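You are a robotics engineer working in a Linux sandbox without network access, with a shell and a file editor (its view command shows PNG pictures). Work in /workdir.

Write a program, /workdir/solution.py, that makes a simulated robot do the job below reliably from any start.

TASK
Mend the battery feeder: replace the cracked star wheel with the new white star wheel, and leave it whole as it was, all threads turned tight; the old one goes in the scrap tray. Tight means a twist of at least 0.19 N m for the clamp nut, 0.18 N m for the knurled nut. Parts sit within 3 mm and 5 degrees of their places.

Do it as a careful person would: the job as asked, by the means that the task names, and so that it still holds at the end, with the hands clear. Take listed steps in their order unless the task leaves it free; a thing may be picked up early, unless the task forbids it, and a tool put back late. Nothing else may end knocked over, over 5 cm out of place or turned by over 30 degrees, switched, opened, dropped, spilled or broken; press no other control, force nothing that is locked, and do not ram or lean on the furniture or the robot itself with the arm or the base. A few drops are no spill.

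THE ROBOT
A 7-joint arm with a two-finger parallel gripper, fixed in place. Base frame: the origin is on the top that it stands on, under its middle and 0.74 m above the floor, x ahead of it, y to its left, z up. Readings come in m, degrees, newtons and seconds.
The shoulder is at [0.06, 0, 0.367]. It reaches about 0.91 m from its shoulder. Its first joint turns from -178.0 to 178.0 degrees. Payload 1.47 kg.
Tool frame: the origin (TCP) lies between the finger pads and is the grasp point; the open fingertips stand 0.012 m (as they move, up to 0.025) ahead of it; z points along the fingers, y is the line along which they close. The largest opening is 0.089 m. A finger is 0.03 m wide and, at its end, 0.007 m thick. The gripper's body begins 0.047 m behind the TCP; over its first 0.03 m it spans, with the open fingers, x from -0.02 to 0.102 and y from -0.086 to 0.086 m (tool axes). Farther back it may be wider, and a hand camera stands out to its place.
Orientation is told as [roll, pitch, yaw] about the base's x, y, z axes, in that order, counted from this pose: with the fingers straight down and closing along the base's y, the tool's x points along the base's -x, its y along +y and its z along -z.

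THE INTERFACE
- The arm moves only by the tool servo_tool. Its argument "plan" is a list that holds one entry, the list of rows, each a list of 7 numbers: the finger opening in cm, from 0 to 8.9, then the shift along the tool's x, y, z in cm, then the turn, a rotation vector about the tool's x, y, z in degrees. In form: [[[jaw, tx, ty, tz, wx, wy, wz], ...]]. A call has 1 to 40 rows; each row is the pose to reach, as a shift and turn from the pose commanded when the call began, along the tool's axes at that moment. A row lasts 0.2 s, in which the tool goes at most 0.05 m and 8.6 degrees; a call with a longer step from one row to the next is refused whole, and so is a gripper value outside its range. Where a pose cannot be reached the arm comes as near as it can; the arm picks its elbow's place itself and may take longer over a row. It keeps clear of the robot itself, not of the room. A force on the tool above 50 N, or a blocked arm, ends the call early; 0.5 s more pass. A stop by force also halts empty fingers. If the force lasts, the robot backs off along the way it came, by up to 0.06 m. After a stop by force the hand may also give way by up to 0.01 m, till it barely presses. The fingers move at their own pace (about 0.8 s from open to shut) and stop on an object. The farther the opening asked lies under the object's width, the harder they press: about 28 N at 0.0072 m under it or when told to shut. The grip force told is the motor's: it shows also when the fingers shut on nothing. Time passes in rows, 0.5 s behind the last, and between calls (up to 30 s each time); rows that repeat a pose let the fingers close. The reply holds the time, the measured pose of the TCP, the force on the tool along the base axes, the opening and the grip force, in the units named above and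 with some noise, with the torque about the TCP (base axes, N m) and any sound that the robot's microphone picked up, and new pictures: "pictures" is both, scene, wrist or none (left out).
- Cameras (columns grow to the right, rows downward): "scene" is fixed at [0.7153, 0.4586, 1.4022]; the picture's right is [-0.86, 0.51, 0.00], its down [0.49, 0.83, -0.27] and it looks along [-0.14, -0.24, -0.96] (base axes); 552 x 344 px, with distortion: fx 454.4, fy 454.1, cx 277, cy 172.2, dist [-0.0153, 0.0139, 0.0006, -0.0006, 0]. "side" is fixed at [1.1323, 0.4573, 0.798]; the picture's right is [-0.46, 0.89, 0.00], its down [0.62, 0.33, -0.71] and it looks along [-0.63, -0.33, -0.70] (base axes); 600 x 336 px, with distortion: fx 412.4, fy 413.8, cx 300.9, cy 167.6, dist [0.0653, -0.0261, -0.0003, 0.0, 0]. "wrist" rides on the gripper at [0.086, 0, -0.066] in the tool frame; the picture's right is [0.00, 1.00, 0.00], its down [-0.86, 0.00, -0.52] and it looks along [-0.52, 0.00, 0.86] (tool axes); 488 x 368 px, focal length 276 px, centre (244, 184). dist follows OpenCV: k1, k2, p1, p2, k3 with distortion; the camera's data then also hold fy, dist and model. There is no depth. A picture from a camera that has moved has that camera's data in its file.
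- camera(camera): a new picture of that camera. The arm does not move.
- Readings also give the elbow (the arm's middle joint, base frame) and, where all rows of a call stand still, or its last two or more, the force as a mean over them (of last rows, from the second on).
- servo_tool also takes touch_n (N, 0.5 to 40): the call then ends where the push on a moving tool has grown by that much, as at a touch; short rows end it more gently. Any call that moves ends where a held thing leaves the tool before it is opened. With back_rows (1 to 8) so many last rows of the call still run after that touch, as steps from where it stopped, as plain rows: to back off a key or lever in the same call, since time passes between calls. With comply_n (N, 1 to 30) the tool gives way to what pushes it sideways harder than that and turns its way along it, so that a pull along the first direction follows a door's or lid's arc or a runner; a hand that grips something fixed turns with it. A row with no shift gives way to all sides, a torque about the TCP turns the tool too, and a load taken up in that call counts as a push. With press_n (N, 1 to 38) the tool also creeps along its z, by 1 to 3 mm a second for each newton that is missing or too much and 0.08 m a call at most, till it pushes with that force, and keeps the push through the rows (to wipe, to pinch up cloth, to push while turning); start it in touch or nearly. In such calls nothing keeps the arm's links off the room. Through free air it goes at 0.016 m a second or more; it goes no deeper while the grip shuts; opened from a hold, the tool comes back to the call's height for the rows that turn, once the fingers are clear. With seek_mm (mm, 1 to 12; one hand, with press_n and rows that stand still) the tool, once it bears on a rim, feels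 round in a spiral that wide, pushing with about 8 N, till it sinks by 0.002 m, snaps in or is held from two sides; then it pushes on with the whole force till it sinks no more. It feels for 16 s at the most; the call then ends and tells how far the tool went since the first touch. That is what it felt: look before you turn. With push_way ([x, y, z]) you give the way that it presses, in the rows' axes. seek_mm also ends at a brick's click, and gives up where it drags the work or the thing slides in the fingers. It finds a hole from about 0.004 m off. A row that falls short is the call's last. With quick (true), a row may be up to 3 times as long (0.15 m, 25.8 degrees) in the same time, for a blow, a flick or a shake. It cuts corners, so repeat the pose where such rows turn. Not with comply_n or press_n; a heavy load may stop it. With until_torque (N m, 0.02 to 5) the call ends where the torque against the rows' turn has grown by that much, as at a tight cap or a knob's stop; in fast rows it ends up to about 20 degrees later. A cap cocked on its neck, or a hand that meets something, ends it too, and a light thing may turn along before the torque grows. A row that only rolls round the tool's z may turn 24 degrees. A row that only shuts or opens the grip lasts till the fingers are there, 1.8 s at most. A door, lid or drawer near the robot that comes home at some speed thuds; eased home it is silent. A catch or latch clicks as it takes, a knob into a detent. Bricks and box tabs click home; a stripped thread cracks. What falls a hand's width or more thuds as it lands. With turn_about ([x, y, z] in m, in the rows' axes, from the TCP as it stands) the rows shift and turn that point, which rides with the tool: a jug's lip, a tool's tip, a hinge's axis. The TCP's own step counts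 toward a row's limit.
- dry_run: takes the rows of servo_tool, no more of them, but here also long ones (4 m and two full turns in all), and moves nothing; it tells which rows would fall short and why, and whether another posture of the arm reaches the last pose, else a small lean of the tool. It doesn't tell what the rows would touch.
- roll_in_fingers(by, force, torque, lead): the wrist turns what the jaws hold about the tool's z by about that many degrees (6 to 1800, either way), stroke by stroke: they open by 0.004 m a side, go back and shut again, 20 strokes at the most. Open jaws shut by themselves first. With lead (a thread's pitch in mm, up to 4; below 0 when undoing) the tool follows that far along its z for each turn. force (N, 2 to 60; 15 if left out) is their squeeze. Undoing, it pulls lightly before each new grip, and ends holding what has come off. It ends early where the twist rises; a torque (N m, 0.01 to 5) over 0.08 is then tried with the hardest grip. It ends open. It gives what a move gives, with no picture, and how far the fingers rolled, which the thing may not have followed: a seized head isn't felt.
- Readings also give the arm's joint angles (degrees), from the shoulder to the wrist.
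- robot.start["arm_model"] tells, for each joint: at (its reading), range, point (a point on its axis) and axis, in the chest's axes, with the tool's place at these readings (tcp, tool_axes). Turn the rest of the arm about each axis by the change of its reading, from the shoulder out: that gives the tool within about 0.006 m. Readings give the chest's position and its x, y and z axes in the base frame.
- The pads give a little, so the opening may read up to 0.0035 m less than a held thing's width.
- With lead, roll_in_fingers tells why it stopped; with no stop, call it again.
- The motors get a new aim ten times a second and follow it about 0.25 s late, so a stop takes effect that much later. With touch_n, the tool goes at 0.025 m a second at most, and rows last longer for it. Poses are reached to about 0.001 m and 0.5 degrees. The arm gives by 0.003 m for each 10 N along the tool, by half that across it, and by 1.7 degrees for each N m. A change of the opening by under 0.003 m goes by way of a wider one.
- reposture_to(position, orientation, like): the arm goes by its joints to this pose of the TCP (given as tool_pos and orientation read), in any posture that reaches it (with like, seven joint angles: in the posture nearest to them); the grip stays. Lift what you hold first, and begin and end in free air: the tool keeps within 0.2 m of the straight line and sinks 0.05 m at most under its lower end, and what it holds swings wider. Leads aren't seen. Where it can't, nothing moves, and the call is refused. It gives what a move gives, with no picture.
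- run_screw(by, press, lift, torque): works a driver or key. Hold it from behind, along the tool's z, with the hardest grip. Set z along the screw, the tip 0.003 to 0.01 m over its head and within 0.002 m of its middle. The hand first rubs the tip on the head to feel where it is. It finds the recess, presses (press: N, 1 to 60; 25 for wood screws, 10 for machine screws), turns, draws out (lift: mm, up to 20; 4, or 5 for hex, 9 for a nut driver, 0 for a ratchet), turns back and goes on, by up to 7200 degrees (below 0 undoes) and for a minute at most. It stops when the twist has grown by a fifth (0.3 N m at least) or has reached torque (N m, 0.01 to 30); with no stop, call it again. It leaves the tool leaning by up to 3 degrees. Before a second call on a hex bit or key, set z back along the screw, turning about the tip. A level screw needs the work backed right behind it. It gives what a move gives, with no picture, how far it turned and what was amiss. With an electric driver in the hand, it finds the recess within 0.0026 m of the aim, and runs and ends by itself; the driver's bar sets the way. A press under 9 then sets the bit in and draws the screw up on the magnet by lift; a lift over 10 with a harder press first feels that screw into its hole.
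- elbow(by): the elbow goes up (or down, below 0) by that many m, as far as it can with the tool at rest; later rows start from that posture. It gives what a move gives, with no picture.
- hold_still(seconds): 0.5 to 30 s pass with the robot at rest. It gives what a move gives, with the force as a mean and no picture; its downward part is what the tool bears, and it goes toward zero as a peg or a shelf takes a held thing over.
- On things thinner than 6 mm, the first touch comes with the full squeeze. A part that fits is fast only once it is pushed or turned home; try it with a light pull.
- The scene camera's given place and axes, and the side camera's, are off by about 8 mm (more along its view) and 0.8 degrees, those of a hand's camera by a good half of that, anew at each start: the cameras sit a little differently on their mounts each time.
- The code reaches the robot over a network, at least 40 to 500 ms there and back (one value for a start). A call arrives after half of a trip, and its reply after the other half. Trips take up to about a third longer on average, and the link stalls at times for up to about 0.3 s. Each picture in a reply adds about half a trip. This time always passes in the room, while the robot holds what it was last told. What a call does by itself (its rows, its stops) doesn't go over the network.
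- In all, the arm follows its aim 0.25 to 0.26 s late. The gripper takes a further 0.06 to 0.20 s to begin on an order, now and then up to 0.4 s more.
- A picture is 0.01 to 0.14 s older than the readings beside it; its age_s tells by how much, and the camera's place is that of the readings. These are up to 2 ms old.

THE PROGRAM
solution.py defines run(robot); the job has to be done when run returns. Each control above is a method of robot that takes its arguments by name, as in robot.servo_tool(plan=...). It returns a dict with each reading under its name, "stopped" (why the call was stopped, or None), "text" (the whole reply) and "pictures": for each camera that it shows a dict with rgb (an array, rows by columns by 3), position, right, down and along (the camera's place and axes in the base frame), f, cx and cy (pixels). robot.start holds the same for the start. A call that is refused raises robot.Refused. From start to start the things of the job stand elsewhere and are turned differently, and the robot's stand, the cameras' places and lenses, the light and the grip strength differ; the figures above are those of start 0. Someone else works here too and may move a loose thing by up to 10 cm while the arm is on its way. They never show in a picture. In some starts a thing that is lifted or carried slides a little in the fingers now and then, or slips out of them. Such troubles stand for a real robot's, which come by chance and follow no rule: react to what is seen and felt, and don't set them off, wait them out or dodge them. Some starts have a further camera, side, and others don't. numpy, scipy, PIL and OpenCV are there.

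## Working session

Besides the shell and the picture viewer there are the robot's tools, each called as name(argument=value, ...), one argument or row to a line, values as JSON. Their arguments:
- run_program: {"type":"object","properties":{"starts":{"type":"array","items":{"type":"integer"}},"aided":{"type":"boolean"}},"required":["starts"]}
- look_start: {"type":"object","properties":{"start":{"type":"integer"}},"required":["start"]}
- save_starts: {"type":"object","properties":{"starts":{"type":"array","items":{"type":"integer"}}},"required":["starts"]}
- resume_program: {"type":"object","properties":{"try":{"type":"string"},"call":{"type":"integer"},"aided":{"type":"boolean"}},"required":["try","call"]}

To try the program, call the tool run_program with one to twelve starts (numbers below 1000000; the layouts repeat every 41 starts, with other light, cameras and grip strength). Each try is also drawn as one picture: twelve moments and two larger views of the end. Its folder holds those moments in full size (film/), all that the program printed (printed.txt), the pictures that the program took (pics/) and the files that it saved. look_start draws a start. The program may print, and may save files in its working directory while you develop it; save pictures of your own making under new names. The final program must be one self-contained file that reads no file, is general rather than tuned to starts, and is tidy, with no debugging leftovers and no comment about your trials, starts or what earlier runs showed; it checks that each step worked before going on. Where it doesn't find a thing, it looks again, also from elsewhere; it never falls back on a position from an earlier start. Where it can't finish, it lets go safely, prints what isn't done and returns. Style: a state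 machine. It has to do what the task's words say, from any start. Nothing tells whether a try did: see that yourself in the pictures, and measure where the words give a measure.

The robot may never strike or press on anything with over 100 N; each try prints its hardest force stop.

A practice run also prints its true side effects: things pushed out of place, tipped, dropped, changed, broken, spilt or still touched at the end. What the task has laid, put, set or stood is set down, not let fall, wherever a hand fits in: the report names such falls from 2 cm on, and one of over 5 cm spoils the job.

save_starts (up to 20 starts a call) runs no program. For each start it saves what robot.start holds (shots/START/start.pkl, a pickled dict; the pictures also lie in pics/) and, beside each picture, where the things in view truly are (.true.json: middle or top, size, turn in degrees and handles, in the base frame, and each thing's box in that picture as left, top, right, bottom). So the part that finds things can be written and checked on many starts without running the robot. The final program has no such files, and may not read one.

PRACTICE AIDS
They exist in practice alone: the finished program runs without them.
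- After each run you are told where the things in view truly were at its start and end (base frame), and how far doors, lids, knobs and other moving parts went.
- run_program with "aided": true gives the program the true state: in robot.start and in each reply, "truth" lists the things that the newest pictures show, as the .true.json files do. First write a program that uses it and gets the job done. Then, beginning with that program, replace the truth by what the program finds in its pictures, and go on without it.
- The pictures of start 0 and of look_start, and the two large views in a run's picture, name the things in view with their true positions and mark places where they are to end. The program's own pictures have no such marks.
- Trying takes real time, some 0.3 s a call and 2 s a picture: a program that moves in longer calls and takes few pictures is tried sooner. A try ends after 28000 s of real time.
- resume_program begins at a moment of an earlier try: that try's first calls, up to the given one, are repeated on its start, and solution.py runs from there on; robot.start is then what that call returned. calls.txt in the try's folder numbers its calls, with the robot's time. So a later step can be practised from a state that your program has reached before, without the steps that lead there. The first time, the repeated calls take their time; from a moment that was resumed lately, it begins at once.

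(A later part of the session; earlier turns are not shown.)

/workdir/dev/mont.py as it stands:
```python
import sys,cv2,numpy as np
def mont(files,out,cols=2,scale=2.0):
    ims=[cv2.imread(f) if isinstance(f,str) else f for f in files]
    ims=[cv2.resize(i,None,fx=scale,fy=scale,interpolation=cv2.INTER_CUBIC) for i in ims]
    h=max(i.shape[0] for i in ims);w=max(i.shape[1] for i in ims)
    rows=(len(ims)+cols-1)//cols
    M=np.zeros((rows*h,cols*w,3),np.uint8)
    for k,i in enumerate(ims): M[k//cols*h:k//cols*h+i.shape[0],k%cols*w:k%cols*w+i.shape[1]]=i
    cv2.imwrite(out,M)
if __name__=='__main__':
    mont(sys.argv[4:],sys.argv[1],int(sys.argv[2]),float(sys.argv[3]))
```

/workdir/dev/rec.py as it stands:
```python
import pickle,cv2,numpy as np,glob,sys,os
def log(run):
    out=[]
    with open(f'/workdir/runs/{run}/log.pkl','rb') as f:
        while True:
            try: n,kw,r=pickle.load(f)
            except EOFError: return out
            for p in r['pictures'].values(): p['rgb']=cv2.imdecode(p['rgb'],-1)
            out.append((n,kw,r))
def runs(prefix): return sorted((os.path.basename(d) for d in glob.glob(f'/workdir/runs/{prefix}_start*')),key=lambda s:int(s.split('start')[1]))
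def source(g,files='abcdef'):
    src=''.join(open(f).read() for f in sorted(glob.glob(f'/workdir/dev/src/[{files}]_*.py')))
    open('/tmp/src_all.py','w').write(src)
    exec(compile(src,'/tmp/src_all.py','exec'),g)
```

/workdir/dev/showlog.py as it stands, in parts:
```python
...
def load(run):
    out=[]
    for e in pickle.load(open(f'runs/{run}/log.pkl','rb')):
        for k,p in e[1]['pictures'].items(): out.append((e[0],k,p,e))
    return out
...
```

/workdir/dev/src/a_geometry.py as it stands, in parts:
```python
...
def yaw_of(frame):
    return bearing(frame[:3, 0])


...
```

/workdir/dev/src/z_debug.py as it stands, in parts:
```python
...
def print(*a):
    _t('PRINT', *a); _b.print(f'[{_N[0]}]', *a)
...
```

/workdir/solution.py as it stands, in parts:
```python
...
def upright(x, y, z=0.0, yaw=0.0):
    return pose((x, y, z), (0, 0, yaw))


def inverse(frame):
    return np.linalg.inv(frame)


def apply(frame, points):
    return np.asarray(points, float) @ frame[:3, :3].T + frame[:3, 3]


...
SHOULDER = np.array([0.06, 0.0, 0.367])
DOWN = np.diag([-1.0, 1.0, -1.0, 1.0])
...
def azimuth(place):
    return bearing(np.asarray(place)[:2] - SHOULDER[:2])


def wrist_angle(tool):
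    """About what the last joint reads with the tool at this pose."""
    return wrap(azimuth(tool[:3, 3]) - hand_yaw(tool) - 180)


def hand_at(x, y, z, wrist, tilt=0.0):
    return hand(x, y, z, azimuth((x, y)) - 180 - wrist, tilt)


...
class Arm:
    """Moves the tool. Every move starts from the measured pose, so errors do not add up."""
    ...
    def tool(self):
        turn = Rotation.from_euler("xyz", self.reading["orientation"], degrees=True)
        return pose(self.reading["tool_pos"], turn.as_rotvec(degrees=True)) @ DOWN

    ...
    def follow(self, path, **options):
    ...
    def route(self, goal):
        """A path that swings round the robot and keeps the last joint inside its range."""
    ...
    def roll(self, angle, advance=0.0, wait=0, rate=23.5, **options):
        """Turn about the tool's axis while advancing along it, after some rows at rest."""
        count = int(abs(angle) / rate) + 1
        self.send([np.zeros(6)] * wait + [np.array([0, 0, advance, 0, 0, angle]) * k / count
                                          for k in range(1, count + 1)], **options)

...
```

```bash
cd /workdir; cat > dev/calls.py <<'E'
import sys; sys.path.insert(0,'/workdir/dev')
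from rec import *
L=log(sys.argv[1])
for i in range(int(sys.argv[2]),min(len(L),int(sys.argv[3])+1)):
    n,kw,r=L[i]
    if 'plan' not in kw: print(i,n,kw); continue
    p=kw['plan'][0]
    extra=[l for l in r['text'].split('\n') if ':' not in l or l.split(':')[0] not in ('time','tool_pos','orientation','contact_force','wrist_torque','width','finger_force','joint angles','elbow','chest position','chest axes','mean force',"joints allow a turn about the tool's z of")]
    print(i,len(p),np.round(p[-1],1).tolist(),r['time'],r['tool_pos'],r['orientation'],r['contact_force'],r['width'],[round(j) for j in r['joint angles']],round(r['elbow'][2],2),' '.join(extra)[:110])
E
python3 dev/calls.py 015_start5 232 242; echo; python3 dev/calls.py 015_start3 216 241; echo;  python3 dev/calls.py 015_start9 18 24
```

```text
232 2 [5.0, 0.0, 0.0, 0.0, 0.0, 0.0, 0.0] 554.1 [0.1835, -0.1797, 0.0976] [-0.3, 0.1, 90.0] [1.4, -0.1, -0.3] 0.0507 [8, 31, -80, 159, -113, -33, 137] 0.61 
233 3 [5.0, 0.0, -0.0, -5.3, 0.0, 0.0, -0.0] 557.0 [0.1842, -0.1808, 0.1518] [-0.3, 0.1, 90.0] [-0.4, 0.2, -0.5] 0.0507 [25, 36, -99, 156, -125, -45, 148] 0.61 
234 14 [5.0, 36.2, -43.4, 0.4, 6.2, 21.2, -33.0] 560.3 [0.4947, -0.4665, 0.148] [-0.1, 16.5, 115.1] [-0.3, -0.9, 0.2] 0.0507 [-27, 86, -90, 42, -91, -76, 176] 0.39 out of reach, approached as far as the arm can: row 10 (row 10: joint 7 at its end (1 is at the shoulder); sho
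235 8 [5.0, 10.2, -7.9, 8.3, 2.6, 5.5, -7.9] 561.5 [0.4966, -0.4676, 0.1475] [-0.2, 16.6, 115.0] [-0.4, 0.6, -0.4] 0.0507 [-28, 86, -90, 40, -91, -76, 176] 0.38 out of reach, approached as far as the arm can: row 1 (row 1: joint 7 at its end (1 is at the shoulder); short
236 2 [5.0, 0.0, 0.0, 0.0, 0.0, 0.0, 0.0] 562.8 [0.4967, -0.4676, 0.1476] [-0.2, 16.6, 115.0] [-0.2, -0.3, 0.8] 0.0507 [-28, 86, -90, 41, -91, -76, 176] 0.39 
237 5 [5.0, 10.0, -7.6, 8.2, 7.6, 5.3, -22.2] 565.1 [0.4991, -0.4692, 0.1466] [-0.5, 17.0, 116.0] [0.9, 0.4, 0.2] 0.0507 [-28, 86, -90, 40, -90, -76, 176] 0.39 out of reach, approached as far as the arm can: row 1 (row 1: joint 7 at its end (1 is at the shoulder); short
238 2 [5.0, 0.0, 0.0, 0.0, 0.0, 0.0, 0.0] 566.5 [0.499, -0.4694, 0.1466] [-0.6, 17.0, 115.9] [0.5, 0.5, -0.4] 0.0507 [-28, 86, -90, 40, -90, -76, 176] 0.39 
239 5 [5.0, 9.8, -7.2, 8.1, 7.0, 4.8, -21.4] 568.9 [0.502, -0.4704, 0.1449] [-0.6, 17.7, 116.9] [-0.2, 0.0, 0.9] 0.0507 [-27, 87, -90, 41, -90, -75, 174] 0.38 out of reach, approached as far as the arm can: row 1 (row 1: joint 7 at its end (1 is at the shoulder); short
240 2 [5.0, 0.0, 0.0, 0.0, 0.0, 0.0, 0.0] 570.2 [0.5019, -0.4703, 0.1449] [-0.6, 17.7, 116.9] [0.1, 0.5, -0.1] 0.0507 [-27, 87, -90, 41, -90, -75, 174] 0.38 
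241 5 [5.0, 9.7, -6.8, 8.1, 6.7, 4.1, -20.3] 572.6 [0.5045, -0.4721, 0.1436] [-0.5, 17.7, 117.5] [0.2, -0.6, -0.1] 0.0507 [-30, 87, -90, 36, -90, -75, 176] 0.38 out of reach, approached as far as the arm can: row 1 (row 1: joint 7 at its end (1 is at the shoulder); short
242 2 [5.0, 0.0, 0.0, 0.0, 0.0, 0.0, 0.0] 574.0 [0.5044, -0.4723, 0.1436] [-0.6, 17.7, 117.4] [-0.3, -0.1, -0.6] 0.0507 [-30, 87, -90, 36, -90, -75, 176] 0.38 

216 2 [5.0, -0.0, -0.1, -0.1, 0.1, 0.3, 0.3] 425.4 [0.5148, -0.1922, 0.0578] [0.2, 11.7, -135.1] [-0.1, -0.6, -0.6] 0.0495 [-153, -52, 125, 119, 78, 52, -124] 0.52 
217 1 [0.0, 0.0, 0.0, 0.0, 0.0, 0.0, 0.0] 426.6 [0.5146, -0.192, 0.0579] [0.0, 12.0, -135.1] [-0.5, -0.1, 1.1] 0.0358 [-153, -52, 125, 119, 78, 52, -124] 0.52 
218 12 [0.0, 1.7, 0.0, -8.0, 0.0, -0.0, -0.0] 429.6 [0.5141, -0.1921, 0.1393] [0.0, 12.0, -135.2] [0.1, -0.5, -1.2] 0.0358 [-146, -43, 115, 122, 67, 56, -117] 0.56 
219 3 [0.0, 1.1, -0.0, -5.0, -0.0, 0.0, -0.0] 430.8 [0.5141, -0.192, 0.1916] [0.0, 12.0, -135.1] [-0.1, 0.4, -1.2] 0.0358 [-141, -38, 107, 122, 60, 60, -112] 0.59 
220 11 [0.0, -7.8, 28.8, -1.6, -15.6, 0.0, 73.4] 433.3 [0.6396, -0.3952, 0.1899] [-0.1, 12.2, 164.5] [-0.2, 0.0, -0.9] 0.0358 [-175, -84, 89, 71, 94, 85, -51] 0.4 out of reach, approached as far as the arm can: row 9 (row 9: joint 1 at its end (1 is at the shoulder); short
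221 6 [0.0, 1.3, 4.9, 10.8, -3.2, -0.2, 14.3] 434.0 [0.6406, -0.3956, 0.1896] [0.0, 12.1, 164.6] [-0.3, -0.7, -2.5] 0.0358 [-176, -84, 89, 71, 94, 85, -51] 0.4 out of reach, approached as far as the arm can: row 1 (row 1: joint 1 at its end (1 is at the shoulder); short
222 2 [0.0, 0.0, 0.0, 0.0, 0.0, 0.0, 0.0] 435.0 [0.6405, -0.3957, 0.1897] [0.0, 12.1, 164.6] [-0.9, 0.3, -0.8] 0.0358 [-176, -84, 89, 71, 94, 85, -51] 0.4 
223 5 [0.0, 1.0, 5.0, 11.5, -0.1, -0.1, -0.0] 435.9 [0.6406, -0.3958, 0.1881] [0.0, 12.1, 164.6] [0.5, 0.1, -1.0] 0.0358 [-176, -84, 90, 71, 94, 85, -51] 0.4 out of reach, approached as far as the arm can: row 1 (row 1: joint 1 at its end (1 is at the shoulder); short
224 19 [0.0, -1.1, 0.0, 5.3, 0.0, 0.0, -0.0] 440.3 [0.64, -0.3951, 0.1346] [0.0, 12.1, 164.6] [-0.7, -0.6, -1.2] 0.0358 [-175, -88, 93, 72, 96, 80, -52] 0.37 
225 19 [0.0, -1.1, 0.1, 5.3, 0.0, 0.0, -0.0] 444.3 [0.6418, -0.3944, 0.087] [0.0, 12.1, 164.6] [-0.1, 0.6, -1.1] 0.0358 [-175, -95, 91, 71, 104, 80, -52] 0.34 out of reach, approached as far as the arm can: row 17 (row 17: joint 1 at its end (1 is at the shoulder); sho
226 16 [0.0, -1.2, 0.2, 5.0, 0.0, 0.0, -0.0] 445.6 [0.6413, -0.3938, 0.074] [0.0, 12.1, 164.6] [-0.1, -0.4, -1.6] 0.0358 [-175, -96, 92, 70, 104, 78, -52] 0.34 out of reach, approached as far as the arm can: row 3 (row 3: joint 1 at its end (1 is at the shoulder); short
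227 5 [0.0, 0.6, 0.0, -2.9, 0.0, 0.0, -0.0] 447.2 [0.641, -0.3943, 0.1038] [0.0, 12.2, 164.6] [-0.8, 0.0, -1.6] 0.0358 [-175, -93, 91, 72, 102, 81, -52] 0.35 
228 4 [0.0, 0.4, -0.0, -2.0, 0.0, 0.0, 0.0] 448.6 [0.641, -0.3944, 0.1242] [0.0, 12.2, 164.6] [0.2, -0.6, -1.2] 0.0358 [-175, -92, 90, 72, 101, 82, -52] 0.36 
229 3 [0.0, 1.4, 0.0, -6.5, 0.0, 0.0, 0.0] 449.9 [0.642, -0.3937, 0.192] [0.0, 12.2, 164.6] [0.2, 0.4, -1.3] 0.0358 [-175, -87, 85, 71, 98, 88, -51] 0.39 
230 19 [0.0, -38.5, -43.1, -8.2, 10.8, -0.1, -50.7] 454.3 [0.3728, 0.1249, 0.1885] [0.3, 11.8, -143.5] [-0.2, -0.3, -1.2] 0.0358 [-60, -95, 77, 157, 91, 96, -72] 0.35 
231 4 [0.0, -4.5, -5.9, -1.2, 1.9, 0.2, -8.4] 455.2 [0.3511, 0.1338, 0.1922] [0.3, 12.2, -140.4] [0.9, 0.2, -1.3] 0.0358 [-53, -95, 75, 160, 90, 96, -72] 0.35 out of reach, approached as far as the arm can: row 2 (row 2: the arm would meet the robot's body; short by 0.
232 6 [0.0, -5.5, -4.1, 10.0, 1.3, -0.2, -5.4] 456.0 [0.3511, 0.1338, 0.1917] [0.3, 12.2, -140.4] [0.7, -0.2, -0.9] 0.0358 [-53, -95, 76, 160, 90, 96, -72] 0.35 out of reach, approached as far as the arm can: row 1 (row 1: the arm would meet the robot's body; short by 0.
233 2 [0.0, 0.0, 0.0, 0.0, 0.0, 0.0, 0.0] 456.9 [0.3511, 0.1339, 0.1918] [0.3, 12.2, -140.4] [-0.5, 0.5, -0.9] 0.0358 [-53, -95, 76, 160, 90, 96, -72] 0.35 
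234 5 [0.0, -5.7, -4.2, 10.6, 0.2, -0.4, 0.1] 457.9 [0.3511, 0.1339, 0.1918] [0.3, 12.2, -140.4] [-0.3, 0.3, -1.2] 0.0358 [-53, -95, 76, 160, 90, 96, -72] 0.35 out of reach, approached as far as the arm can: row 1 (row 1: the arm would meet the robot's body; short by 0.
235 19 [0.0, -1.1, -0.0, 5.2, -0.0, 0.0, -0.0] 458.8 [0.3511, 0.1339, 0.1918] [0.3, 12.2, -140.4] [-0.6, 0.3, -0.5] 0.0358 [-53, -95, 76, 160, 90, 96, -72] 0.35 out of reach, approached as far as the arm can: row 2 (row 2: the arm would meet the robot's body; short by 0.
236 4 [0.0, 0.4, 0.0, -2.0, -0.0, 0.0, -0.0] 460.2 [0.3514, 0.1343, 0.2113] [0.2, 12.2, -140.4] [0.2, -0.8, -1.2] 0.0358 [-55, -95, 71, 159, 86, 98, -72] 0.36 
237 4 [0.0, -5.7, -4.1, 10.5, 1.3, -0.4, -5.4] 461.1 [0.3453, 0.1359, 0.1979] [0.2, 12.1, -139.9] [-0.3, 0.4, -0.8] 0.0358 [-52, -96, 74, 160, 88, 98, -72] 0.35 out of reach, approached as far as the arm can: row 1 (row 1: the arm would meet the robot's body; short by 0.
238 6 [0.0, -5.3, -3.6, 10.6, 1.2, -0.3, -4.9] 461.8 [0.3454, 0.136, 0.198] [0.1, 12.1, -139.9] [-0.2, 1.1, -0.9] 0.0358 [-53, -96, 74, 160, 88, 98, -72] 0.35 out of reach, approached as far as the arm can: row 1 (row 1: the arm would meet the robot's body; short by 0.
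239 2 [0.0, 0.0, 0.0, 0.0, 0.0, 0.0, 0.0] 462.8 [0.3454, 0.1359, 0.198] [0.1, 12.1, -139.9] [-0.9, -0.4, -1.6] 0.0358 [-53, -96, 74, 160, 88, 98, -72] 0.35 
240 5 [0.0, -5.4, -3.6, 11.4, 0.1, -0.3, 0.0] 463.7 [0.3454, 0.1359, 0.198] [0.1, 12.1, -139.9] [0.4, 0.0, -0.9] 0.0358 [-53, -96, 74, 160, 88, 98, -72] 0.35 out of reach, approached as far as the arm can: row 1 (row 1: the arm would meet the robot's body; short by 0.
241 19 [0.0, -1.1, -0.0, 5.2, -0.0, 0.0, -0.0] 464.7 [0.3454, 0.1359, 0.198] [0.1, 12.1, -139.9] [-0.2, 0.0, -0.7] 0.0358 [-53, -96, 74, 160, 88, 98, -72] 0.35 out of reach, approached as far as the arm can: row 2 (row 2: the arm would meet the robot's body; short by 0.

18 4 [8.9, 0.0, 0.0, 0.0, 0.0, 0.0, -89.8] 28.7 [0.1905, 0.5882, 0.2007] [0.3, -0.2, 32.5] [0.2, 0.3, -0.3] 0.0885 [48, 38, 37, 92, -26, 58, -119] 0.57 
19 2 [8.9, 0.0, 0.0, 0.0, 0.0, 0.0, 0.0] 29.8 [0.191, 0.5881, 0.2003] [0.3, -0.2, 32.1] [-0.1, 0.1, -0.8] 0.0885 [48, 39, 37, 92, -26, 58, -119] 0.57 
20 19 [4.2, 5.4, -1.0, -0.2, 0.4, -0.5, 147.5] 44.2 [0.1505, 0.5501, 0.202] [0.3, -0.4, -114.9] [-0.3, 0.5, 0.2] 0.0419 [70, 26, 13, 105, -7, 51, 20] 0.61 
21 1 [4.2, 0.0, 0.0, 0.0, 0.0, 0.0, 0.0] 45.3 [0.1507, 0.5502, 0.202] [0.2, -0.4, -114.8] [-1.0, -0.3, -0.3] 0.0419 [70, 26, 13, 105, -7, 51, 20] 0.61 
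22 6 [4.2, -0.0, 0.0, -5.0, 0.0, 0.0, 0.0] 47.4 [0.1502, 0.5495, 0.2516] [0.2, -0.4, -114.8] [0.1, 0.4, -0.9] 0.0419 [69, 21, 14, 102, -6, 57, 20] 0.62 
23 18 [4.2, -4.5, -1.4, 4.9, 0.6, -0.0, 131.7] 51.7 [0.1191, 0.5158, 0.2034] [0.1, -0.1, 113.3] [0.0, 1.5, 0.1] 0.0419 [88, 18, -5, 115, 2, 47, 149] 0.63 
24 2 [4.2, 0.0, 0.0, 0.0, 0.0, 0.0, 0.0] 52.8 [0.1191, 0.5158, 0.2034] [0.1, -0.1, 113.4] [-0.2, -0.3, -0.2] 0.0419 [88, 18, -5, 115, 2, 47, 148] 0.63 
```

View /workdir/runs/015_start3/film.png

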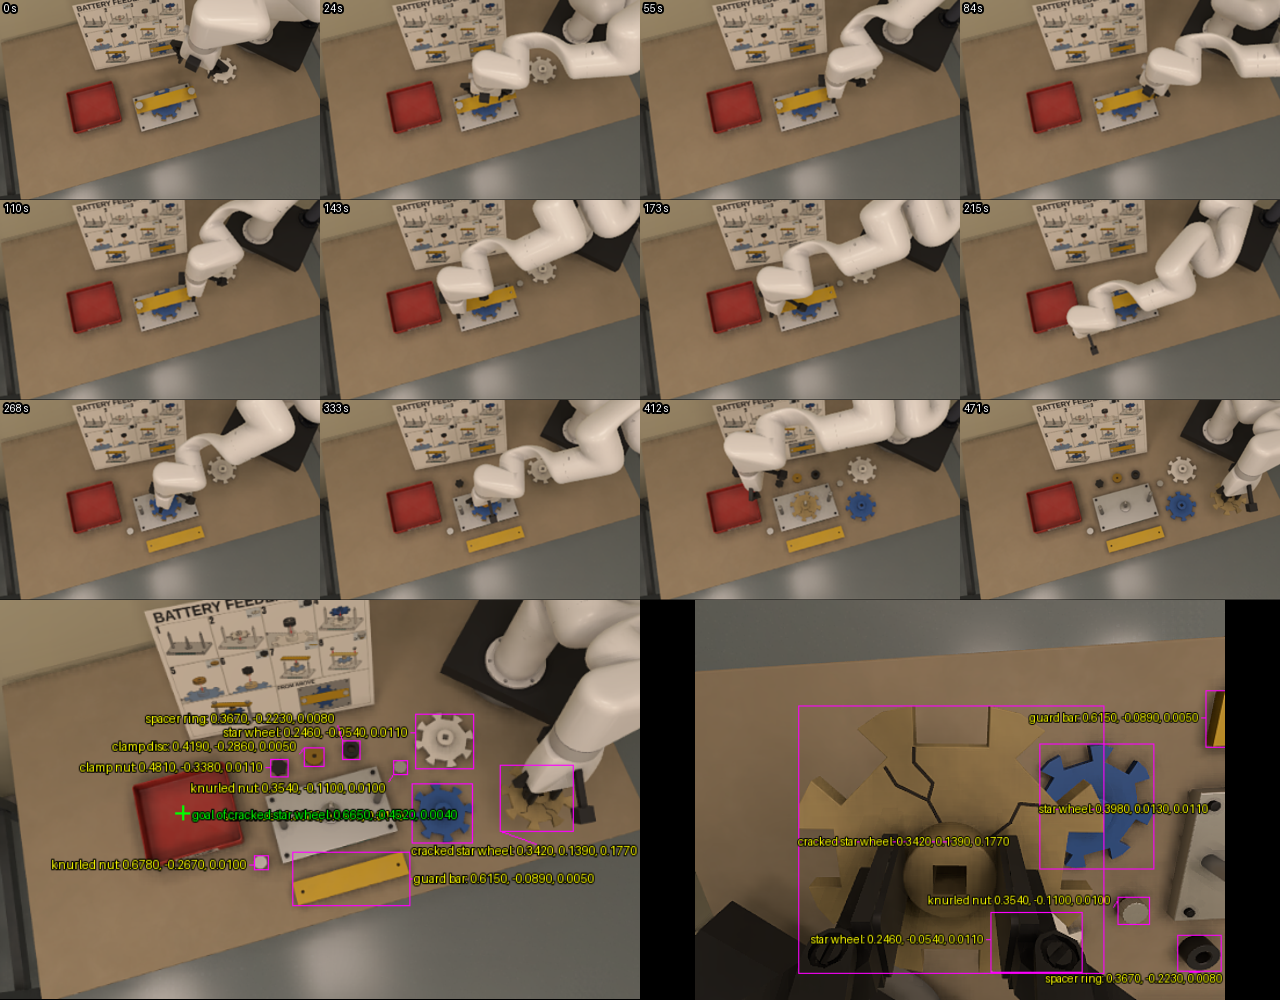

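```bash
cd /workdir; cat > dev/posture.py <<'E'
import sys; sys.path.insert(0,'/workdir/dev')
from rec import *
import matplotlib; matplotlib.use('Agg'); import matplotlib.pyplot as plt
R=sum((runs(p) for p in sys.argv[1:]),[])
fig,ax=plt.subplots((len(R)+1)//2,2,figsize=(15,2.6*((len(R)+1)//2)),squeeze=False)
for a,run in zip(ax.ravel(),R):
    L=[r for n,kw,r in log(run) if 'joint angles' in r]
    J=np.array([r['joint angles'] for r in L]); P=np.array([r['tool_pos'] for r in L]); E=np.array([r['elbow'] for r in L])
    az=np.degrees(np.arctan2(P[:,1],P[:,0]-0.06))
    a.plot(J[:,0]-az,label='j1-az'); a.plot(J[:,1],label='j2'); a.plot(J[:,2],label='j3'); a.plot(J[:,4],label='j5'); a.plot(np.hypot(P[:,0]-.06,P[:,1])*100,'k:',label='r cm'); a.set_title(run); a.grid()
ax[0,0].legend(ncol=5); plt.tight_layout(); plt.savefig('v/m.png',dpi=80)
E
python3 dev/posture.py 014 015 || echo nompl; python3 - <<'E'
import sys; sys.path.insert(0,'/workdir/dev')
from rec import *
print(log('015_start3')[0][2]['arm_model'])
import pickle,glob
for s in range(0,40,1):
    d=pickle.load(open(f'/workdir/shots/{s}/start.pkl','rb')); print(s,d['tool_pos'],d['orientation'],[round(j) for j in d['joint angles']])
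E
```

```text
nompl
{'at': [-103.68, -46.22, 63.28, 120.47, 40.28, 85.93, 126.79], 'range': [[-175.0, 175.0], [-116.0, 118.0], [-175.0, 175.0], [-3.0, 181.0], [-175.0, 175.0], [-95.0, 178.0], [-175.0, 175.0]], 'point': [[0.06, 0.0, 0.0], [0.06, 0.0, 0.0], [0.11, 0.2056, 0.2028], [0.1517, 0.1786, 0.2198], [0.3992, -0.0682, 0.2544], [0.3992, -0.0682, 0.2544], [0.4447, -0.129, 0.1574]], 'axis': [[0.0, 0.0, 1.0], [0.9716, -0.2364, 0.0], [0.1707, 0.7015, 0.6919], [0.5831, 0.4941, -0.6449], [0.598, -0.7983, -0.071], [0.8004, 0.5995, -0.0001], [-0.0001, 0.0, -1.0]], 'slides': [False, False, False, False, False, False, False], 'tcp': [0.4447, -0.129, 0.0076], 'tool_axes': [[-1.0, -0.0009, 0.0001], [-0.0009, 1.0, 0.0], [-0.0001, 0.0, -1.0]]}
0 [0.2192, 0.3493, 0.3634] [0.0, 0.0, 0.0] [59, -18, 6, 129, 2, 69, -116]
1 [0.3907, -0.0258, 0.355] [0.0, 0.0, 0.0] [50, -41, -43, 137, -27, 77, -159]
2 [0.3678, 0.1343, 0.3567] [0.0, 0.0, 0.0] [62, -33, -32, 137, -18, 72, -140]
3 [0.4447, -0.1289, 0.3746] [0.0, 0.0, 0.1] [-104, -46, 63, 120, 40, 86, 127]
4 [-0.0964, 0.4593, 0.3513] [0.0, 0.0, 0.0] [103, 2, 6, 110, 0, 68, -71]
5 [-0.0351, -0.4793, 0.4039] [0.0, 0.0, 0.0] [-101, 2, 0, 102, 0, 76, 79]
6 [0.1515, 0.4637, 0.4166] [0.0, 0.0, 0.1] [72, -1, 6, 104, 0, 78, -101]
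7 [0.3892, -0.0239, 0.4288] [0.0, 0.0, 0.0] [-77, -52, 46, 125, 34, 96, 139]
8 [0.0034, 0.3632, 0.339] [-0.1, 0.0, 0.0] [91, -20, 7, 135, 3, 65, -84]
9 [0.4626, 0.2669, 0.3225] [0.0, 0.0, 0.0] [24, 3, 9, 114, 0, 63, -146]
10 [0.4046, 0.0737, 0.353] [0.0, 0.0, 0.0] [71, -38, -48, 134, -28, 76, -142]
11 [0.3825, 0.174, 0.4067] [0.0, 0.0, 0.0] [58, -24, -24, 125, -10, 78, -142]
12 [0.274, 0.3362, 0.3306] [0.0, -0.1, 0.0] [50, -14, 7, 131, 2, 63, -124]
13 [0.2678, 0.3248, 0.3437] [0.0, 0.0, 0.0] [49, -17, 8, 131, 2, 65, -125]
14 [0.276, 0.4199, 0.3499] [0.0, 0.0, 0.0] [57, 0, 6, 114, 0, 67, -117]
15 [0.3552, 0.3985, 0.4179] [0.0, 0.0, 0.0] [47, 3, 7, 98, 0, 79, -126]
16 [0.238, 0.3216, 0.3811] [0.0, 0.0, 0.0] [55, -22, 5, 129, 2, 72, -121]
17 [0.36, 0.1702, 0.3785] [0.0, 0.0, 0.0] [58, -29, -24, 133, -12, 74, -139]
18 [-0.108, 0.4844, 0.3652] [0.0, 0.0, 0.0] [104, 7, 6, 102, -1, 71, -70]
19 [0.3677, 0.3872, 0.3896] [0.0, 0.0, 0.0] [44, 3, 7, 103, 0, 74, -128]
20 [0.3913, 0.2134, 0.3826] [0.0, 0.0, 0.0] [58, -18, -22, 124, -7, 72, -141]
21 [0.4044, -0.2253, 0.3474] [0.0, 0.0, 0.0] [-42, -12, 8, 126, 2, 66, 145]
22 [0.3905, 0.0287, 0.3777] [0.0, 0.0, 0.0] [46, -35, -33, 135, -19, 77, -157]
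23 [-0.093, 0.47, 0.3271] [0.0, 0.0, 0.0] [102, 5, 6, 111, 0, 64, -72]
24 [0.1966, -0.4467, 0.3558] [0.0, 0.0, 0.0] [-72, -2, -1, 114, 0, 68, 107]
25 [0.4225, -0.1439, 0.3862] [0.0, 0.0, 0.0] [-45, -18, 20, 125, 6, 73, 152]
26 [0.4138, -0.155, 0.3802] [0.0, 0.0, 0.0] [-43, -19, 17, 126, 6, 72, 151]
27 [0.2674, 0.444, 0.4087] [0.0, 0.0, 0.0] [59, 2, 6, 101, 0, 77, -115]
28 [0.3279, 0.3705, 0.3658] [0.0, 0.0, 0.0] [47, -4, 7, 115, 0, 69, -126]
29 [-0.0543, 0.4293, 0.344] [0.0, 0.0, 0.0] [99, -5, 6, 120, 1, 65, -76]
30 [0.4527, -0.0969, 0.3851] [0.0, 0.0, 0.1] [-100, -47, 62, 119, 40, 88, 131]
31 [0.0765, 0.4987, 0.3505] [0.0, 0.0, 0.0] [82, 5, 6, 108, -1, 68, -92]
32 [0.3797, 0.2807, 0.3857] [0.0, 0.0, 0.0] [37, -10, 4, 118, 1, 72, -139]
33 [0.0962, 0.5015, 0.3765] [0.0, 0.0, 0.0] [80, 5, 6, 103, 0, 72, -94]
34 [0.3668, 0.1373, 0.4152] [0.0, 0.0, 0.0] [64, -33, -30, 128, -16, 82, -140]
35 [0.2111, 0.4348, 0.3517] [0.0, 0.0, 0.0] [64, -3, 7, 116, 0, 67, -110]
36 [0.4565, -0.0777, 0.3413] [0.0, 0.0, 0.0] [-100, -54, 66, 124, 47, 86, 129]
37 [0.4514, -0.1028, 0.3794] [0.0, 0.0, 0.0] [-100, -47, 63, 120, 41, 87, 130]
38 [0.468, 0.2574, 0.419] [0.0, 0.0, 0.0] [26, 0, 6, 101, 0, 78, -148]
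39 [-0.0442, -0.4583, 0.4073] [0.0, 0.0, 0.0] [-103, -2, 0, 106, 0, 76, 77]Traceback (most recent call last):
  File "/workdir/dev/posture.py", line 3, in <module>
    import matplotlib; matplotlib.use('Agg'); import matplotlib.pyplot as plt
    ^^^^^^^^^^^^^^^^^
ModuleNotFoundError: No module named 'matplotlib'
```

```bash
cd /workdir; cat > dev/posture.py <<'E'
import sys; sys.path.insert(0,'/workdir/dev')
from rec import *
R=sum((runs(p) for p in sys.argv[1:]),[])
ims=[]
for run in R:
    L=[r for n,kw,r in log(run) if 'joint angles' in r]
    J=np.array([r['joint angles'] for r in L]); P=np.array([r['tool_pos'] for r in L])
    az=np.degrees(np.arctan2(P[:,1],P[:,0]-0.06))
    im=np.full((240,640,3),255,np.uint8)
    for v in range(-150,151,50): cv2.line(im,(0,int(120-v*.7)),(640,int(120-v*.7)),(120,120,120) if v==0 else (225,225,225),1)
    for y,c in ((J[:,0]-az,(255,0,0)),(J[:,1],(0,140,255)),(J[:,2],(0,160,0)),(J[:,4],(0,0,220)),(np.hypot(P[:,0]-.06,P[:,1])*100,(0,0,0))):
        cv2.polylines(im,[np.c_[np.arange(len(y))*1.2,120-y*.7].astype(np.int32)],False,c,1)
    cv2.putText(im,run,(4,14),0,0.5,(0,0,0),1); ims.append(im)
from mont import mont
mont(ims,'v/m.png',2,1)
E
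python3 dev/posture.py 014 015
```

```text
(no output)
```

View /workdir/v/m.png

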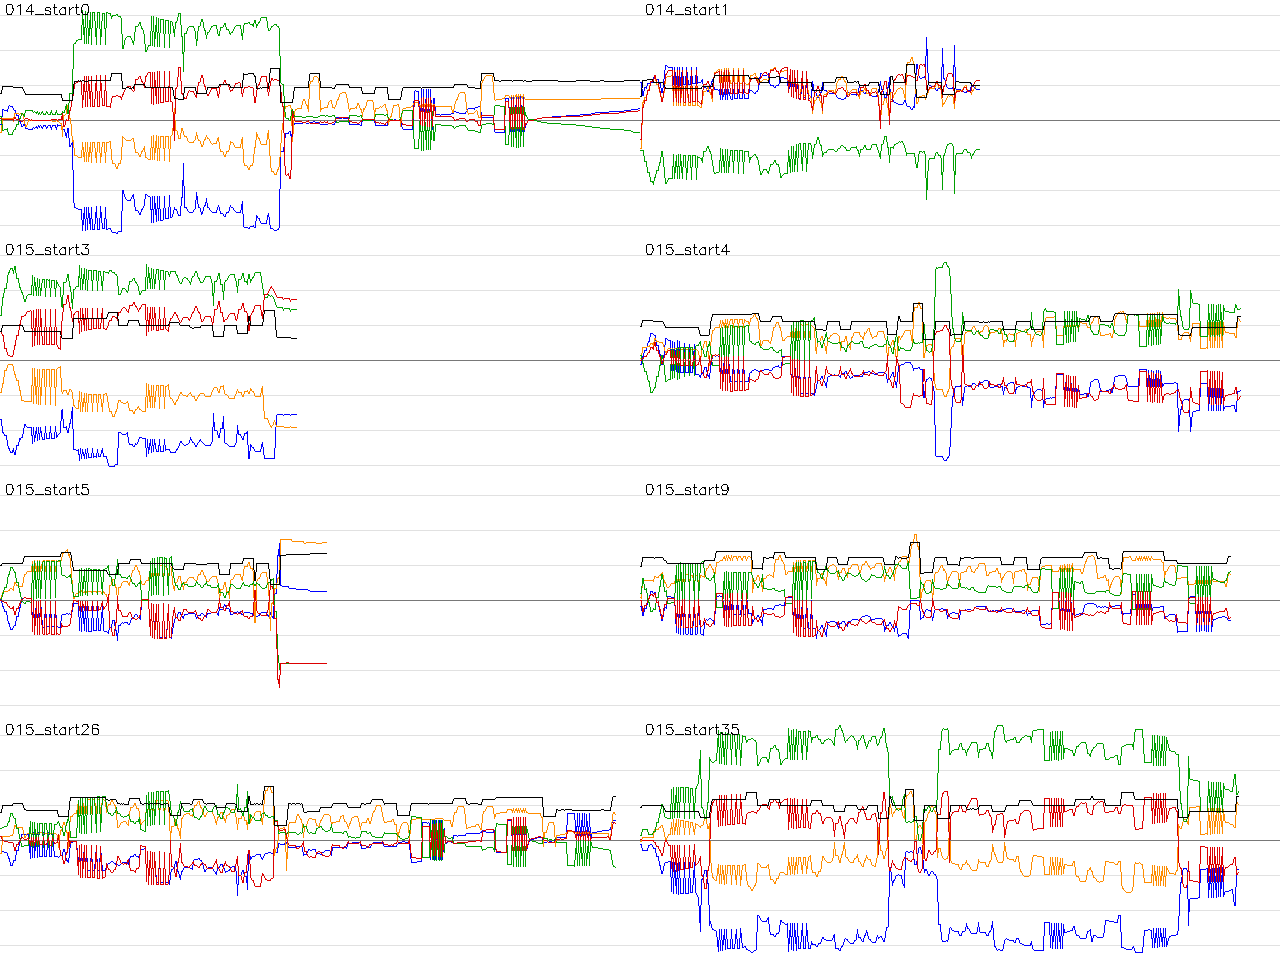

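```bash
cd /workdir; cat > dev/src/t_posture.py <<'E'


def run(robot):
    arm = Arm(robot)
    def show(tag, t0=[0]):
        r = arm.reading
        print(tag, round(r['time'] - t0[0], 1), r['tool_pos'], r['orientation'], [round(j) for j in r['joint angles']], r['elbow'], r['text'].split('\n')[-1][:90] if 'chest' not in r['text'].split('\n')[-1] else ''); t0[0] = r['time']
    def repost(goal):
        like = [azimuth(goal[:3, 3]), 20, 0, 110, 0, 50, wrist_angle(goal)]
        o = Rotation.from_matrix((goal @ inverse(DOWN))[:3, :3]).as_euler('xyz', degrees=True)
        try: arm.reading = robot.reposture_to(position=goal[:3, 3].tolist(), orientation=o.tolist(), like=like)
        except robot.Refused as e: print('refused', e)
        show('repost')
    def elbow():
        try: arm.reading = robot.elbow(by=0.3)
        except robot.Refused as e: print('refused', e)
        show('elbow')
    az = azimuth(arm.tool[:3, 3])
    def at(r, z, w, d=0, tilt=0):
        x, y = apply(upright(*SHOULDER[:2], 0, az + d), (r, 0, 0))[:2]
        return hand_at(x, y, z, w, tilt)
    def strokes():
        for _ in range(2):
            arm.roll(150 - arm.reading['joint angles'][6]); show(' +')
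            arm.roll(-300); show(' -')
    show('start'); repost(arm.tool)
    arm.follow(arm.route(at(0.55, 0.3, 100))); show('route'); strokes(); elbow()
    arm.follow(arm.route(at(0.32, 0.2, 100))); show('route'); strokes(); elbow(); repost(arm.tool)
    repost(at(0.6, 0.33, 100, 10)); repost(at(0.6, 0.33, 100, 0)); repost(at(0.4, 0.33, -100, 0))
    arm.follow(arm.route(at(0.22, 0.2, -100))); show('route'); elbow()
    arm.follow(arm.route(at(0.22, 0.2, 100))); show('route'); elbow(); repost(arm.tool)
E
cat dev/src/[a-d]_*.py dev/src/t_posture.py > solution.py
```

```text
(no output)
```

run_program(
  starts=[3,5],
  aided=true,
)

```text
start 3: the program ran to its end; ended at 61 s after 24 calls; force stops 0; side effects: none; picture: runs/016_start3/film.png
truly, at the start (base frame, m): star wheel middle [0.246, -0.054, 0.011], turned -72.0 degrees; star wheel middle [0.516, -0.191, 0.069], turned 135.0 degrees; clamp disc middle [0.516, -0.191, 0.085], turned 135.0 degrees; guard bar middle [0.516, -0.191, 0.12], turned 135.0 degrees; knurled nut middle [0.588, -0.263, 0.134], turned 135.0 degrees; knurled nut middle [0.444, -0.119, 0.134], turned 135.0 degrees; cracked star wheel middle [0.516, -0.191, 0.031], turned 135.0 degrees; scrap tray top [0.665, -0.452, 0.004], turned 135.0 degrees; leaflet middle [0.308, -0.45, 0.133], turned 131.0 degrees
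truly, at the end (base frame, m): star wheel middle [0.246, -0.054, 0.011], turned -72.0 degrees; star wheel middle [0.516, -0.191, 0.069], turned 135.0 degrees; clamp disc middle [0.516, -0.191, 0.085], turned 135.0 degrees; guard bar middle [0.516, -0.191, 0.12], turned 135.0 degrees; knurled nut middle [0.588, -0.263, 0.134], turned 135.0 degrees; knurled nut middle [0.444, -0.119, 0.134], turned 135.0 degrees; cracked star wheel middle [0.516, -0.191, 0.031], turned 135.0 degrees; scrap tray top [0.665, -0.452, 0.004], turned 135.0 degrees; leaflet middle [0.308, -0.45, 0.133], turned 131.0 degrees
20, 40, 86, 127] [0.1513, 0.1772, 0.5877] 
repost 1.9 [0.4448, -0.129, 0.3747] [0.1, 0.0, -0.1] [-48, -16, 27, 123, 7, 71, 155] [0.0563, 0.0407, 0.663] 
route 2.3 [0.5824, -0.1743, 0.2989] [0.0, 0.1, 61.9] [-43, 19, 28, 100, -10, 64, 106] [0.178, -0.0753, 0.6329] 
 + 1.2 [0.5815, -0.1746, 0.2995] [0.0, 0.2, 17.8] [-37, 18, 21, 100, -7, 64, 148] [0.1799, -0.0657, 0.6285] 
 - 3.3 [0.5812, -0.1749, 0.3006] [0.0, -0.3, -42.1] [-75, 36, 71, 99, -36, 72, -133] [0.1593, -0.1683, 0.593] 
 + 3.1 [0.5821, -0.1742, 0.3001] [-0.1, 0.0, 35.0] [-41, 18, 25, 100, -8, 63, 132] [0.1781, -0.0727, 0.632] 
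 - 3.2 [0.5821, -0.174, 0.3004] [-0.1, -0.3, -24.4] [-76, 38, 74, 98, -39, 73, -149] [0.1589, -0.1741, 0.5863] 
elbow 1.5 [0.5819, -0.1741, 0.3001] [-0.1, 0.1, -24.7] [-40, 18, 25, 100, -8, 64, -168] [0.1776, -0.0716, 0.6318] 
route 8.4 [0.363, -0.1022, 0.1996] [-0.2, 0.0, 61.6] [-43, -18, 26, 157, 12, 40, 91] [0.0416, 0.0501, 0.6593] 
 + 1.1 [0.3635, -0.1021, 0.2005] [-0.1, -0.3, 2.0] [-52, -20, 35, 157, 18, 41, 146] [0.0473, 0.0665, 0.6569] 
 - 3.3 [0.3632, -0.1012, 0.2] [0.0, 0.0, -57.5] [-5, -17, -14, 157, -6, 40, -136] [0.0205, -0.0103, 0.6623] 
 + 3.2 [0.3628, -0.1019, 0.1997] [-0.2, -0.2, 15.9] [-49, -20, 33, 157, 16, 40, 134] [0.0444, 0.0606, 0.66] 
 - 3.1 [0.3631, -0.1016, 0.1999] [0.0, 0.0, -43.5] [-4, -17, -16, 157, -7, 40, -150] [0.0207, -0.0113, 0.6633] 
elbow 0.9 [0.3631, -0.1016, 0.1998] [-0.1, 0.0, -43.8] [-4, -17, -16, 157, -7, 40, -149] [0.0207, -0.0113, 0.6633] 
repost 1.3 [0.3629, -0.1017, 0.2001] [-0.1, 0.0, -43.8] [24, -22, -44, 156, -24, 42, -137] [0.0063, -0.0645, 0.6525] 
repost 5.4 [0.6536, -0.0892, 0.3303] [0.3, 0.0, 71.3] [-5, 26, -4, 82, 2, 73, 99] [0.2329, -0.0218, 0.6077] 
repost 1.1 [0.6289, -0.1914, 0.3298] [-0.1, -0.3, 61.5] [-17, 26, -2, 82, 1, 72, 99] [0.2261, -0.0529, 0.6101] 
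repost 4.7 [0.4389, -0.1267, 0.3302] [0.2, 0.0, -98.3] [-18, -14, 0, 131, 0, 63, -100] [0.0423, 0.0082, 0.6628] 
route 1.7 [0.2676, -0.0694, 0.198] [-0.3, 0.0, -98.9] [-18, -43, -1, 175, -1, 48, -99] [-0.0963, 0.0484, 0.6163] 
elbow 0.9 [0.268, -0.0695, 0.1985] [-0.4, 0.0, -98.9] [-18, -43, -1, 175, -1, 48, -99] [-0.0941, 0.0483, 0.6135] 
route 6.8 [0.2684, -0.07, 0.1997] [-0.1, 0.2, 61.5] [-46, -50, 35, 174, 32, 55, 77] [-0.052, 0.1628, 0.5897] 
elbow 1.3 [0.2683, -0.0698, 0.2002] [-0.1, 0.1, 61.6] [-21, -44, 3, 175, 3, 49, 98] [-0.093, 0.0607, 0.6138] 
repost 1.1 [0.2684, -0.0698, 0.2001] [-0.1, 0.2, 61.6] [-33, -45, 19, 175, 17, 50, 88] [-0.076, 0.109, 0.6071]

start 5: the program ran to its end; ended at 66 s after 24 calls; force stops 0; side effects: none; picture: runs/016_start5/film.png
truly, at the start (base frame, m): star wheel middle [0.618, -0.546, 0.011], turned -12.0 degrees; star wheel middle [0.332, -0.446, 0.069], turned -45.0 degrees; clamp disc middle [0.332, -0.446, 0.085], turned -45.0 degrees; guard bar middle [0.332, -0.446, 0.12], turned -45.0 degrees; knurled nut middle [0.26, -0.373, 0.134], turned -45.0 degrees; knurled nut middle [0.404, -0.518, 0.134], turned -45.0 degrees; cracked star wheel middle [0.332, -0.446, 0.031], turned -45.0 degrees; scrap tray top [0.184, -0.184, 0.004], turned -45.0 degrees
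truly, at the end (base frame, m): star wheel middle [0.618, -0.546, 0.011], turned -12.0 degrees; star wheel middle [0.332, -0.446, 0.069], turned -45.0 degrees; clamp disc middle [0.332, -0.446, 0.085], turned -45.0 degrees; guard bar middle [0.332, -0.446, 0.12], turned -45.0 degrees; knurled nut middle [0.26, -0.373, 0.134], turned -45.0 degrees; knurled nut middle [0.404, -0.518, 0.134], turned -45.0 degrees; cracked star wheel middle [0.332, -0.446, 0.031], turned -45.0 degrees; scrap tray top [0.184, -0.184, 0.004], turned -45.0 degrees; scrap tray middle [0.184, -0.184, 0.018], turned -45.0 degrees
 1.0 [-0.035, -0.4793, 0.4039] [0.0, 0.0, 0.0] [-101, 2, 0, 102, 0, 76, 79] [0.0467, -0.0609, 0.6575] 
route 2.0 [-0.0471, -0.5389, 0.3006] [-0.1, 0.0, -21.3] [-99, 16, -3, 101, 1, 63, 99] [0.0376, -0.1322, 0.6354] 
 + 1.6 [-0.047, -0.5396, 0.2999] [-0.1, -0.1, -71.9] [-92, 17, -11, 101, 4, 63, 148] [0.0455, -0.133, 0.6344] 
 - 3.6 [-0.0465, -0.5397, 0.3001] [-0.1, -0.1, -131.5] [-122, 18, 24, 100, -8, 63, -144] [0.0051, -0.1277, 0.6306] 
 + 3.5 [-0.0479, -0.5395, 0.2995] [0.0, -0.1, -66.4] [-91, 17, -12, 100, 4, 63, 142] [0.0467, -0.131, 0.6302] 
 - 3.5 [-0.0467, -0.5392, 0.2994] [-0.2, 0.0, -125.8] [-124, 18, 25, 100, -9, 64, -149] [0.0035, -0.1248, 0.6298] 
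elbow 1.3 [-0.0469, -0.5393, 0.2996] [-0.1, 0.0, -126.2] [-123, 18, 25, 100, -9, 64, -149] [0.0035, -0.1248, 0.6298] 
route 8.8 [-0.0023, -0.313, 0.2] [-0.1, -0.1, -21.1] [-126, -18, 26, 157, 12, 40, 90] [0.1046, 0.0256, 0.6617] 
 + 1.5 [-0.0023, -0.313, 0.1995] [0.0, -0.2, -80.8] [-136, -20, 37, 157, 19, 41, 146] [0.1286, 0.0192, 0.6549] 
 - 3.5 [-0.0018, -0.3131, 0.1999] [0.0, 0.0, -140.3] [-91, -17, -11, 157, -5, 39, -137] [0.0516, 0.035, 0.6603] 
 + 3.5 [-0.0024, -0.3132, 0.1991] [0.1, -0.2, -68.2] [-134, -20, 35, 157, 18, 41, 134] [0.1236, 0.0206, 0.6575] 
 - 3.6 [-0.0024, -0.3129, 0.1994] [-0.1, -0.1, -127.5] [-87, -17, -15, 157, -7, 39, -148] [0.045, 0.0362, 0.6634] 
elbow 1.2 [-0.0023, -0.3129, 0.1994] [-0.1, -0.1, -127.9] [-87, -17, -15, 157, -7, 39, -148] [0.045, 0.0362, 0.6634] 
repost 1.8 [-0.0023, -0.3126, 0.1995] [-0.1, -0.1, -127.9] [-60, -22, -44, 157, -23, 42, -136] [-0.0112, 0.0445, 0.6558] 
repost 5.7 [0.0471, -0.6001, 0.33] [0.0, -0.1, -11.1] [-88, 26, -5, 82, 2, 72, 98] [0.0629, -0.1759, 0.6029] 
repost 1.3 [-0.0568, -0.5886, 0.3298] [0.0, 0.1, -21.0] [-99, 26, -3, 82, 1, 72, 99] [0.0297, -0.1718, 0.6084] 
repost 5.0 [-0.0178, -0.3925, 0.3297] [0.1, 0.1, 178.6] [-98, -13, -3, 131, -1, 63, -99] [0.058, 0.0169, 0.6608] 
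route 2.1 [0.0174, -0.2155, 0.2002] [0.1, 0.1, 179.1] [-101, -44, 0, 175, 0, 49, -100] [0.0918, 0.1609, 0.6153] 
elbow 1.3 [0.0173, -0.2159, 0.2005] [0.1, 0.1, 179.1] [-101, -44, 0, 175, 0, 49, -100] [0.0918, 0.1609, 0.6153] 
route 7.3 [0.0171, -0.2148, 0.2003] [-0.2, -0.3, -21.3] [-136, -54, 42, 173, 40, 59, 71] [0.2349, 0.1239, 0.5717] 
elbow 1.6 [0.0172, -0.2151, 0.2005] [-0.2, -0.2, -21.2] [-117, -46, 21, 175, 20, 51, 86] [0.1582, 0.1487, 0.6033] 
repost 1.2 [0.0172, -0.2152, 0.2006] [-0.2, -0.2, -21.2] [-116, -46, 19, 175, 18, 50, 87] [0.1557, 0.1518, 0.6036]
```

```bash
cd /workdir; cat dev/evalcal.py | head -30; python3 - <<'E'
import sys,json,glob; sys.path.insert(0,'/workdir/dev')
import numpy as np
for s in range(40):
    T={}
    for f in glob.glob(f'/workdir/shots/{s}/**/*.true.json',recursive=True):
        d=json.load(open(f)); d=d if isinstance(d,list) else d.get('things',d)
        for t in d:
            p=t.get('middle',t.get('top')) if 'middle' in t or 'top' in t else None
            if s==0 and not T: print(t)
            T.setdefault(t['name'],[]).append(t)
    break
E
```

```text
import sys,time; sys.path.insert(0,'/workdir/dev')
import rec; rec.source(globals())
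def true_feeder(L):
    for n,kw,r in L:
        for t in r.get('truth',[]):
            if t['name']=='guard bar':
                R=upright(0,0,0,round(t['yaw']/45)*45); c=np.round(apply(inverse(R),[*t['centre'][:2],0]),2); return R@pose(c)
def views(L): return [View(r['pictures']['wrist'],Arm(type('R',(),{'start':r})).tool,r['width']) for n,kw,r in L[1:] if 'wrist' in r['pictures']]
FREE=[.01]*3+[2]*3
def sight(view,feeder,wide):
    if wide:
        f=scan(view,BAR_SHAPE[0],0.115,feeder[:2,3],wide,yaw_of(feeder)+np.arange(-6,7,1.5),1,yellow)[0]; feeder=shifted(f,(0,0,-.115))
    f,s=fit([view],WHOLE_FEEDER,lambda v:feeder@pose(v[:3],v[3:]),FREE,reaches=(8,6,4,3,2,1.5) if wide else (4,2,1.5))
    return Trace(view,WHOLE_FEEDER,f,(),1.5),f,s
if __name__=='__main__':
  for run in rec.runs('013')[int(sys.argv[1])::2]:
    L=rec.log(run); T=true_feeder(L); V=views(L); t0=time.time()
    feeder=yellow_bar(View(L[0][2]['pictures']['scene'])); 
    if abs(wrap(yaw_of(feeder)-yaw_of(T)))>90: feeder=feeder@upright(0,0,0,180)
    S=[sight(v,feeder,.05) for v in V[:4]]
    M,F,m=calibrate([s[0] for s in S],feeder); err=lambda F:(np.round((inverse(T)@F)[:2,3]*1000,2).tolist(),round(wrap(yaw_of(F)-yaw_of(T)),2))
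    print(run,'high',[round(s[2],2) for s in S],err(F),round(m,2),np.round(M[:3,3]*1000,1),np.round(turn_of(M),2),round(time.time()-t0,1))
    for v in V: v.set_mount(M)
    S2=[sight(v,F,0) for v in V[4:]]
    for name,use in (('1st',S2[0:8:2]),('2nd',S2[1:8:2])):
        M2,F2,m=calibrate([s[0] for s in S+use],feeder); print('   ',name,[round(s[2],2) for s in use],err(F2),round(m,2),np.round(M2[:3,3]*1000,1),np.round(turn_of(M2),2))
    E=[]
    for v in V:
        v.set_mount(M2); f,s=fit([v],WHOLE_FEEDER,lambda y:F2@upright(*y),[.002,.002,.002,1],reaches=(2,1.5)); E.append((inverse(T)@f)[:3,3]*1000)
    np.set_printoptions(linewidth=200,suppress=True); print(np.round(np.array(E).T,1))
{'name': 'star wheel', 'centre': [0.256, 0.161, 0.011], 'size': [0.125, 0.125, 0.022], 'yaw': 179.0, 'tilt': 0, 'foot_top_z': [0.0, 0.022], 'box': [80, 70, 165, 150]}
```

```bash
cd /workdir; cat > dev/layouts.py <<'E'
import sys,json,glob; sys.path.insert(0,'/workdir/dev')
import rec; rec.source(globals(),'ab')
def layout(s):
    T={}
    for f in glob.glob(f'/workdir/shots/{s}/**/*.true.json',recursive=True):
        for t in json.load(open(f)):
            n=t['name']
            if n=='star wheel': n='white' if t['centre'][2]<0.02 else 'blue'
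            if 'centre' in t: T[n]=t
            else: T.setdefault(n,{**t,'centre':t['top']})
    return T
if __name__=='__main__':
  for s in range(40):
    T=layout(s); b=T['guard bar']; F=upright(*b['centre'][:2],0,b['yaw'])
    if apply(inverse(F),T['scrap tray']['centre'])[0]>0: F=F@upright(0,0,0,180)
    loc=lambda p:np.round(apply(inverse(F),p)[:2],2).tolist(); r=lambda n:round(float(np.linalg.norm(np.array(T[n]['centre'][:2])-SHOULDER[:2])),3) if n in T else None
    print(s,'robot',loc(SHOULDER),'yaw',round(yaw_of(F)),'r feeder',r('guard bar'),'white',r('white'),loc(T['white']['centre']) if 'white' in T else None,'tray',r('scrap tray'))
E
python3 dev/layouts.py
```

```text
Traceback (most recent call last):
  File "/workdir/dev/layouts.py", line 14, in <module>
    T=layout(s); b=T['guard bar']; F=upright(*b['centre'][:2],0,b['yaw'])
  File "/workdir/dev/layouts.py", line 7, in layout
    n=t['name']
      ~^^^^^^^^
TypeError: string indices must be integers, not 'str'
```

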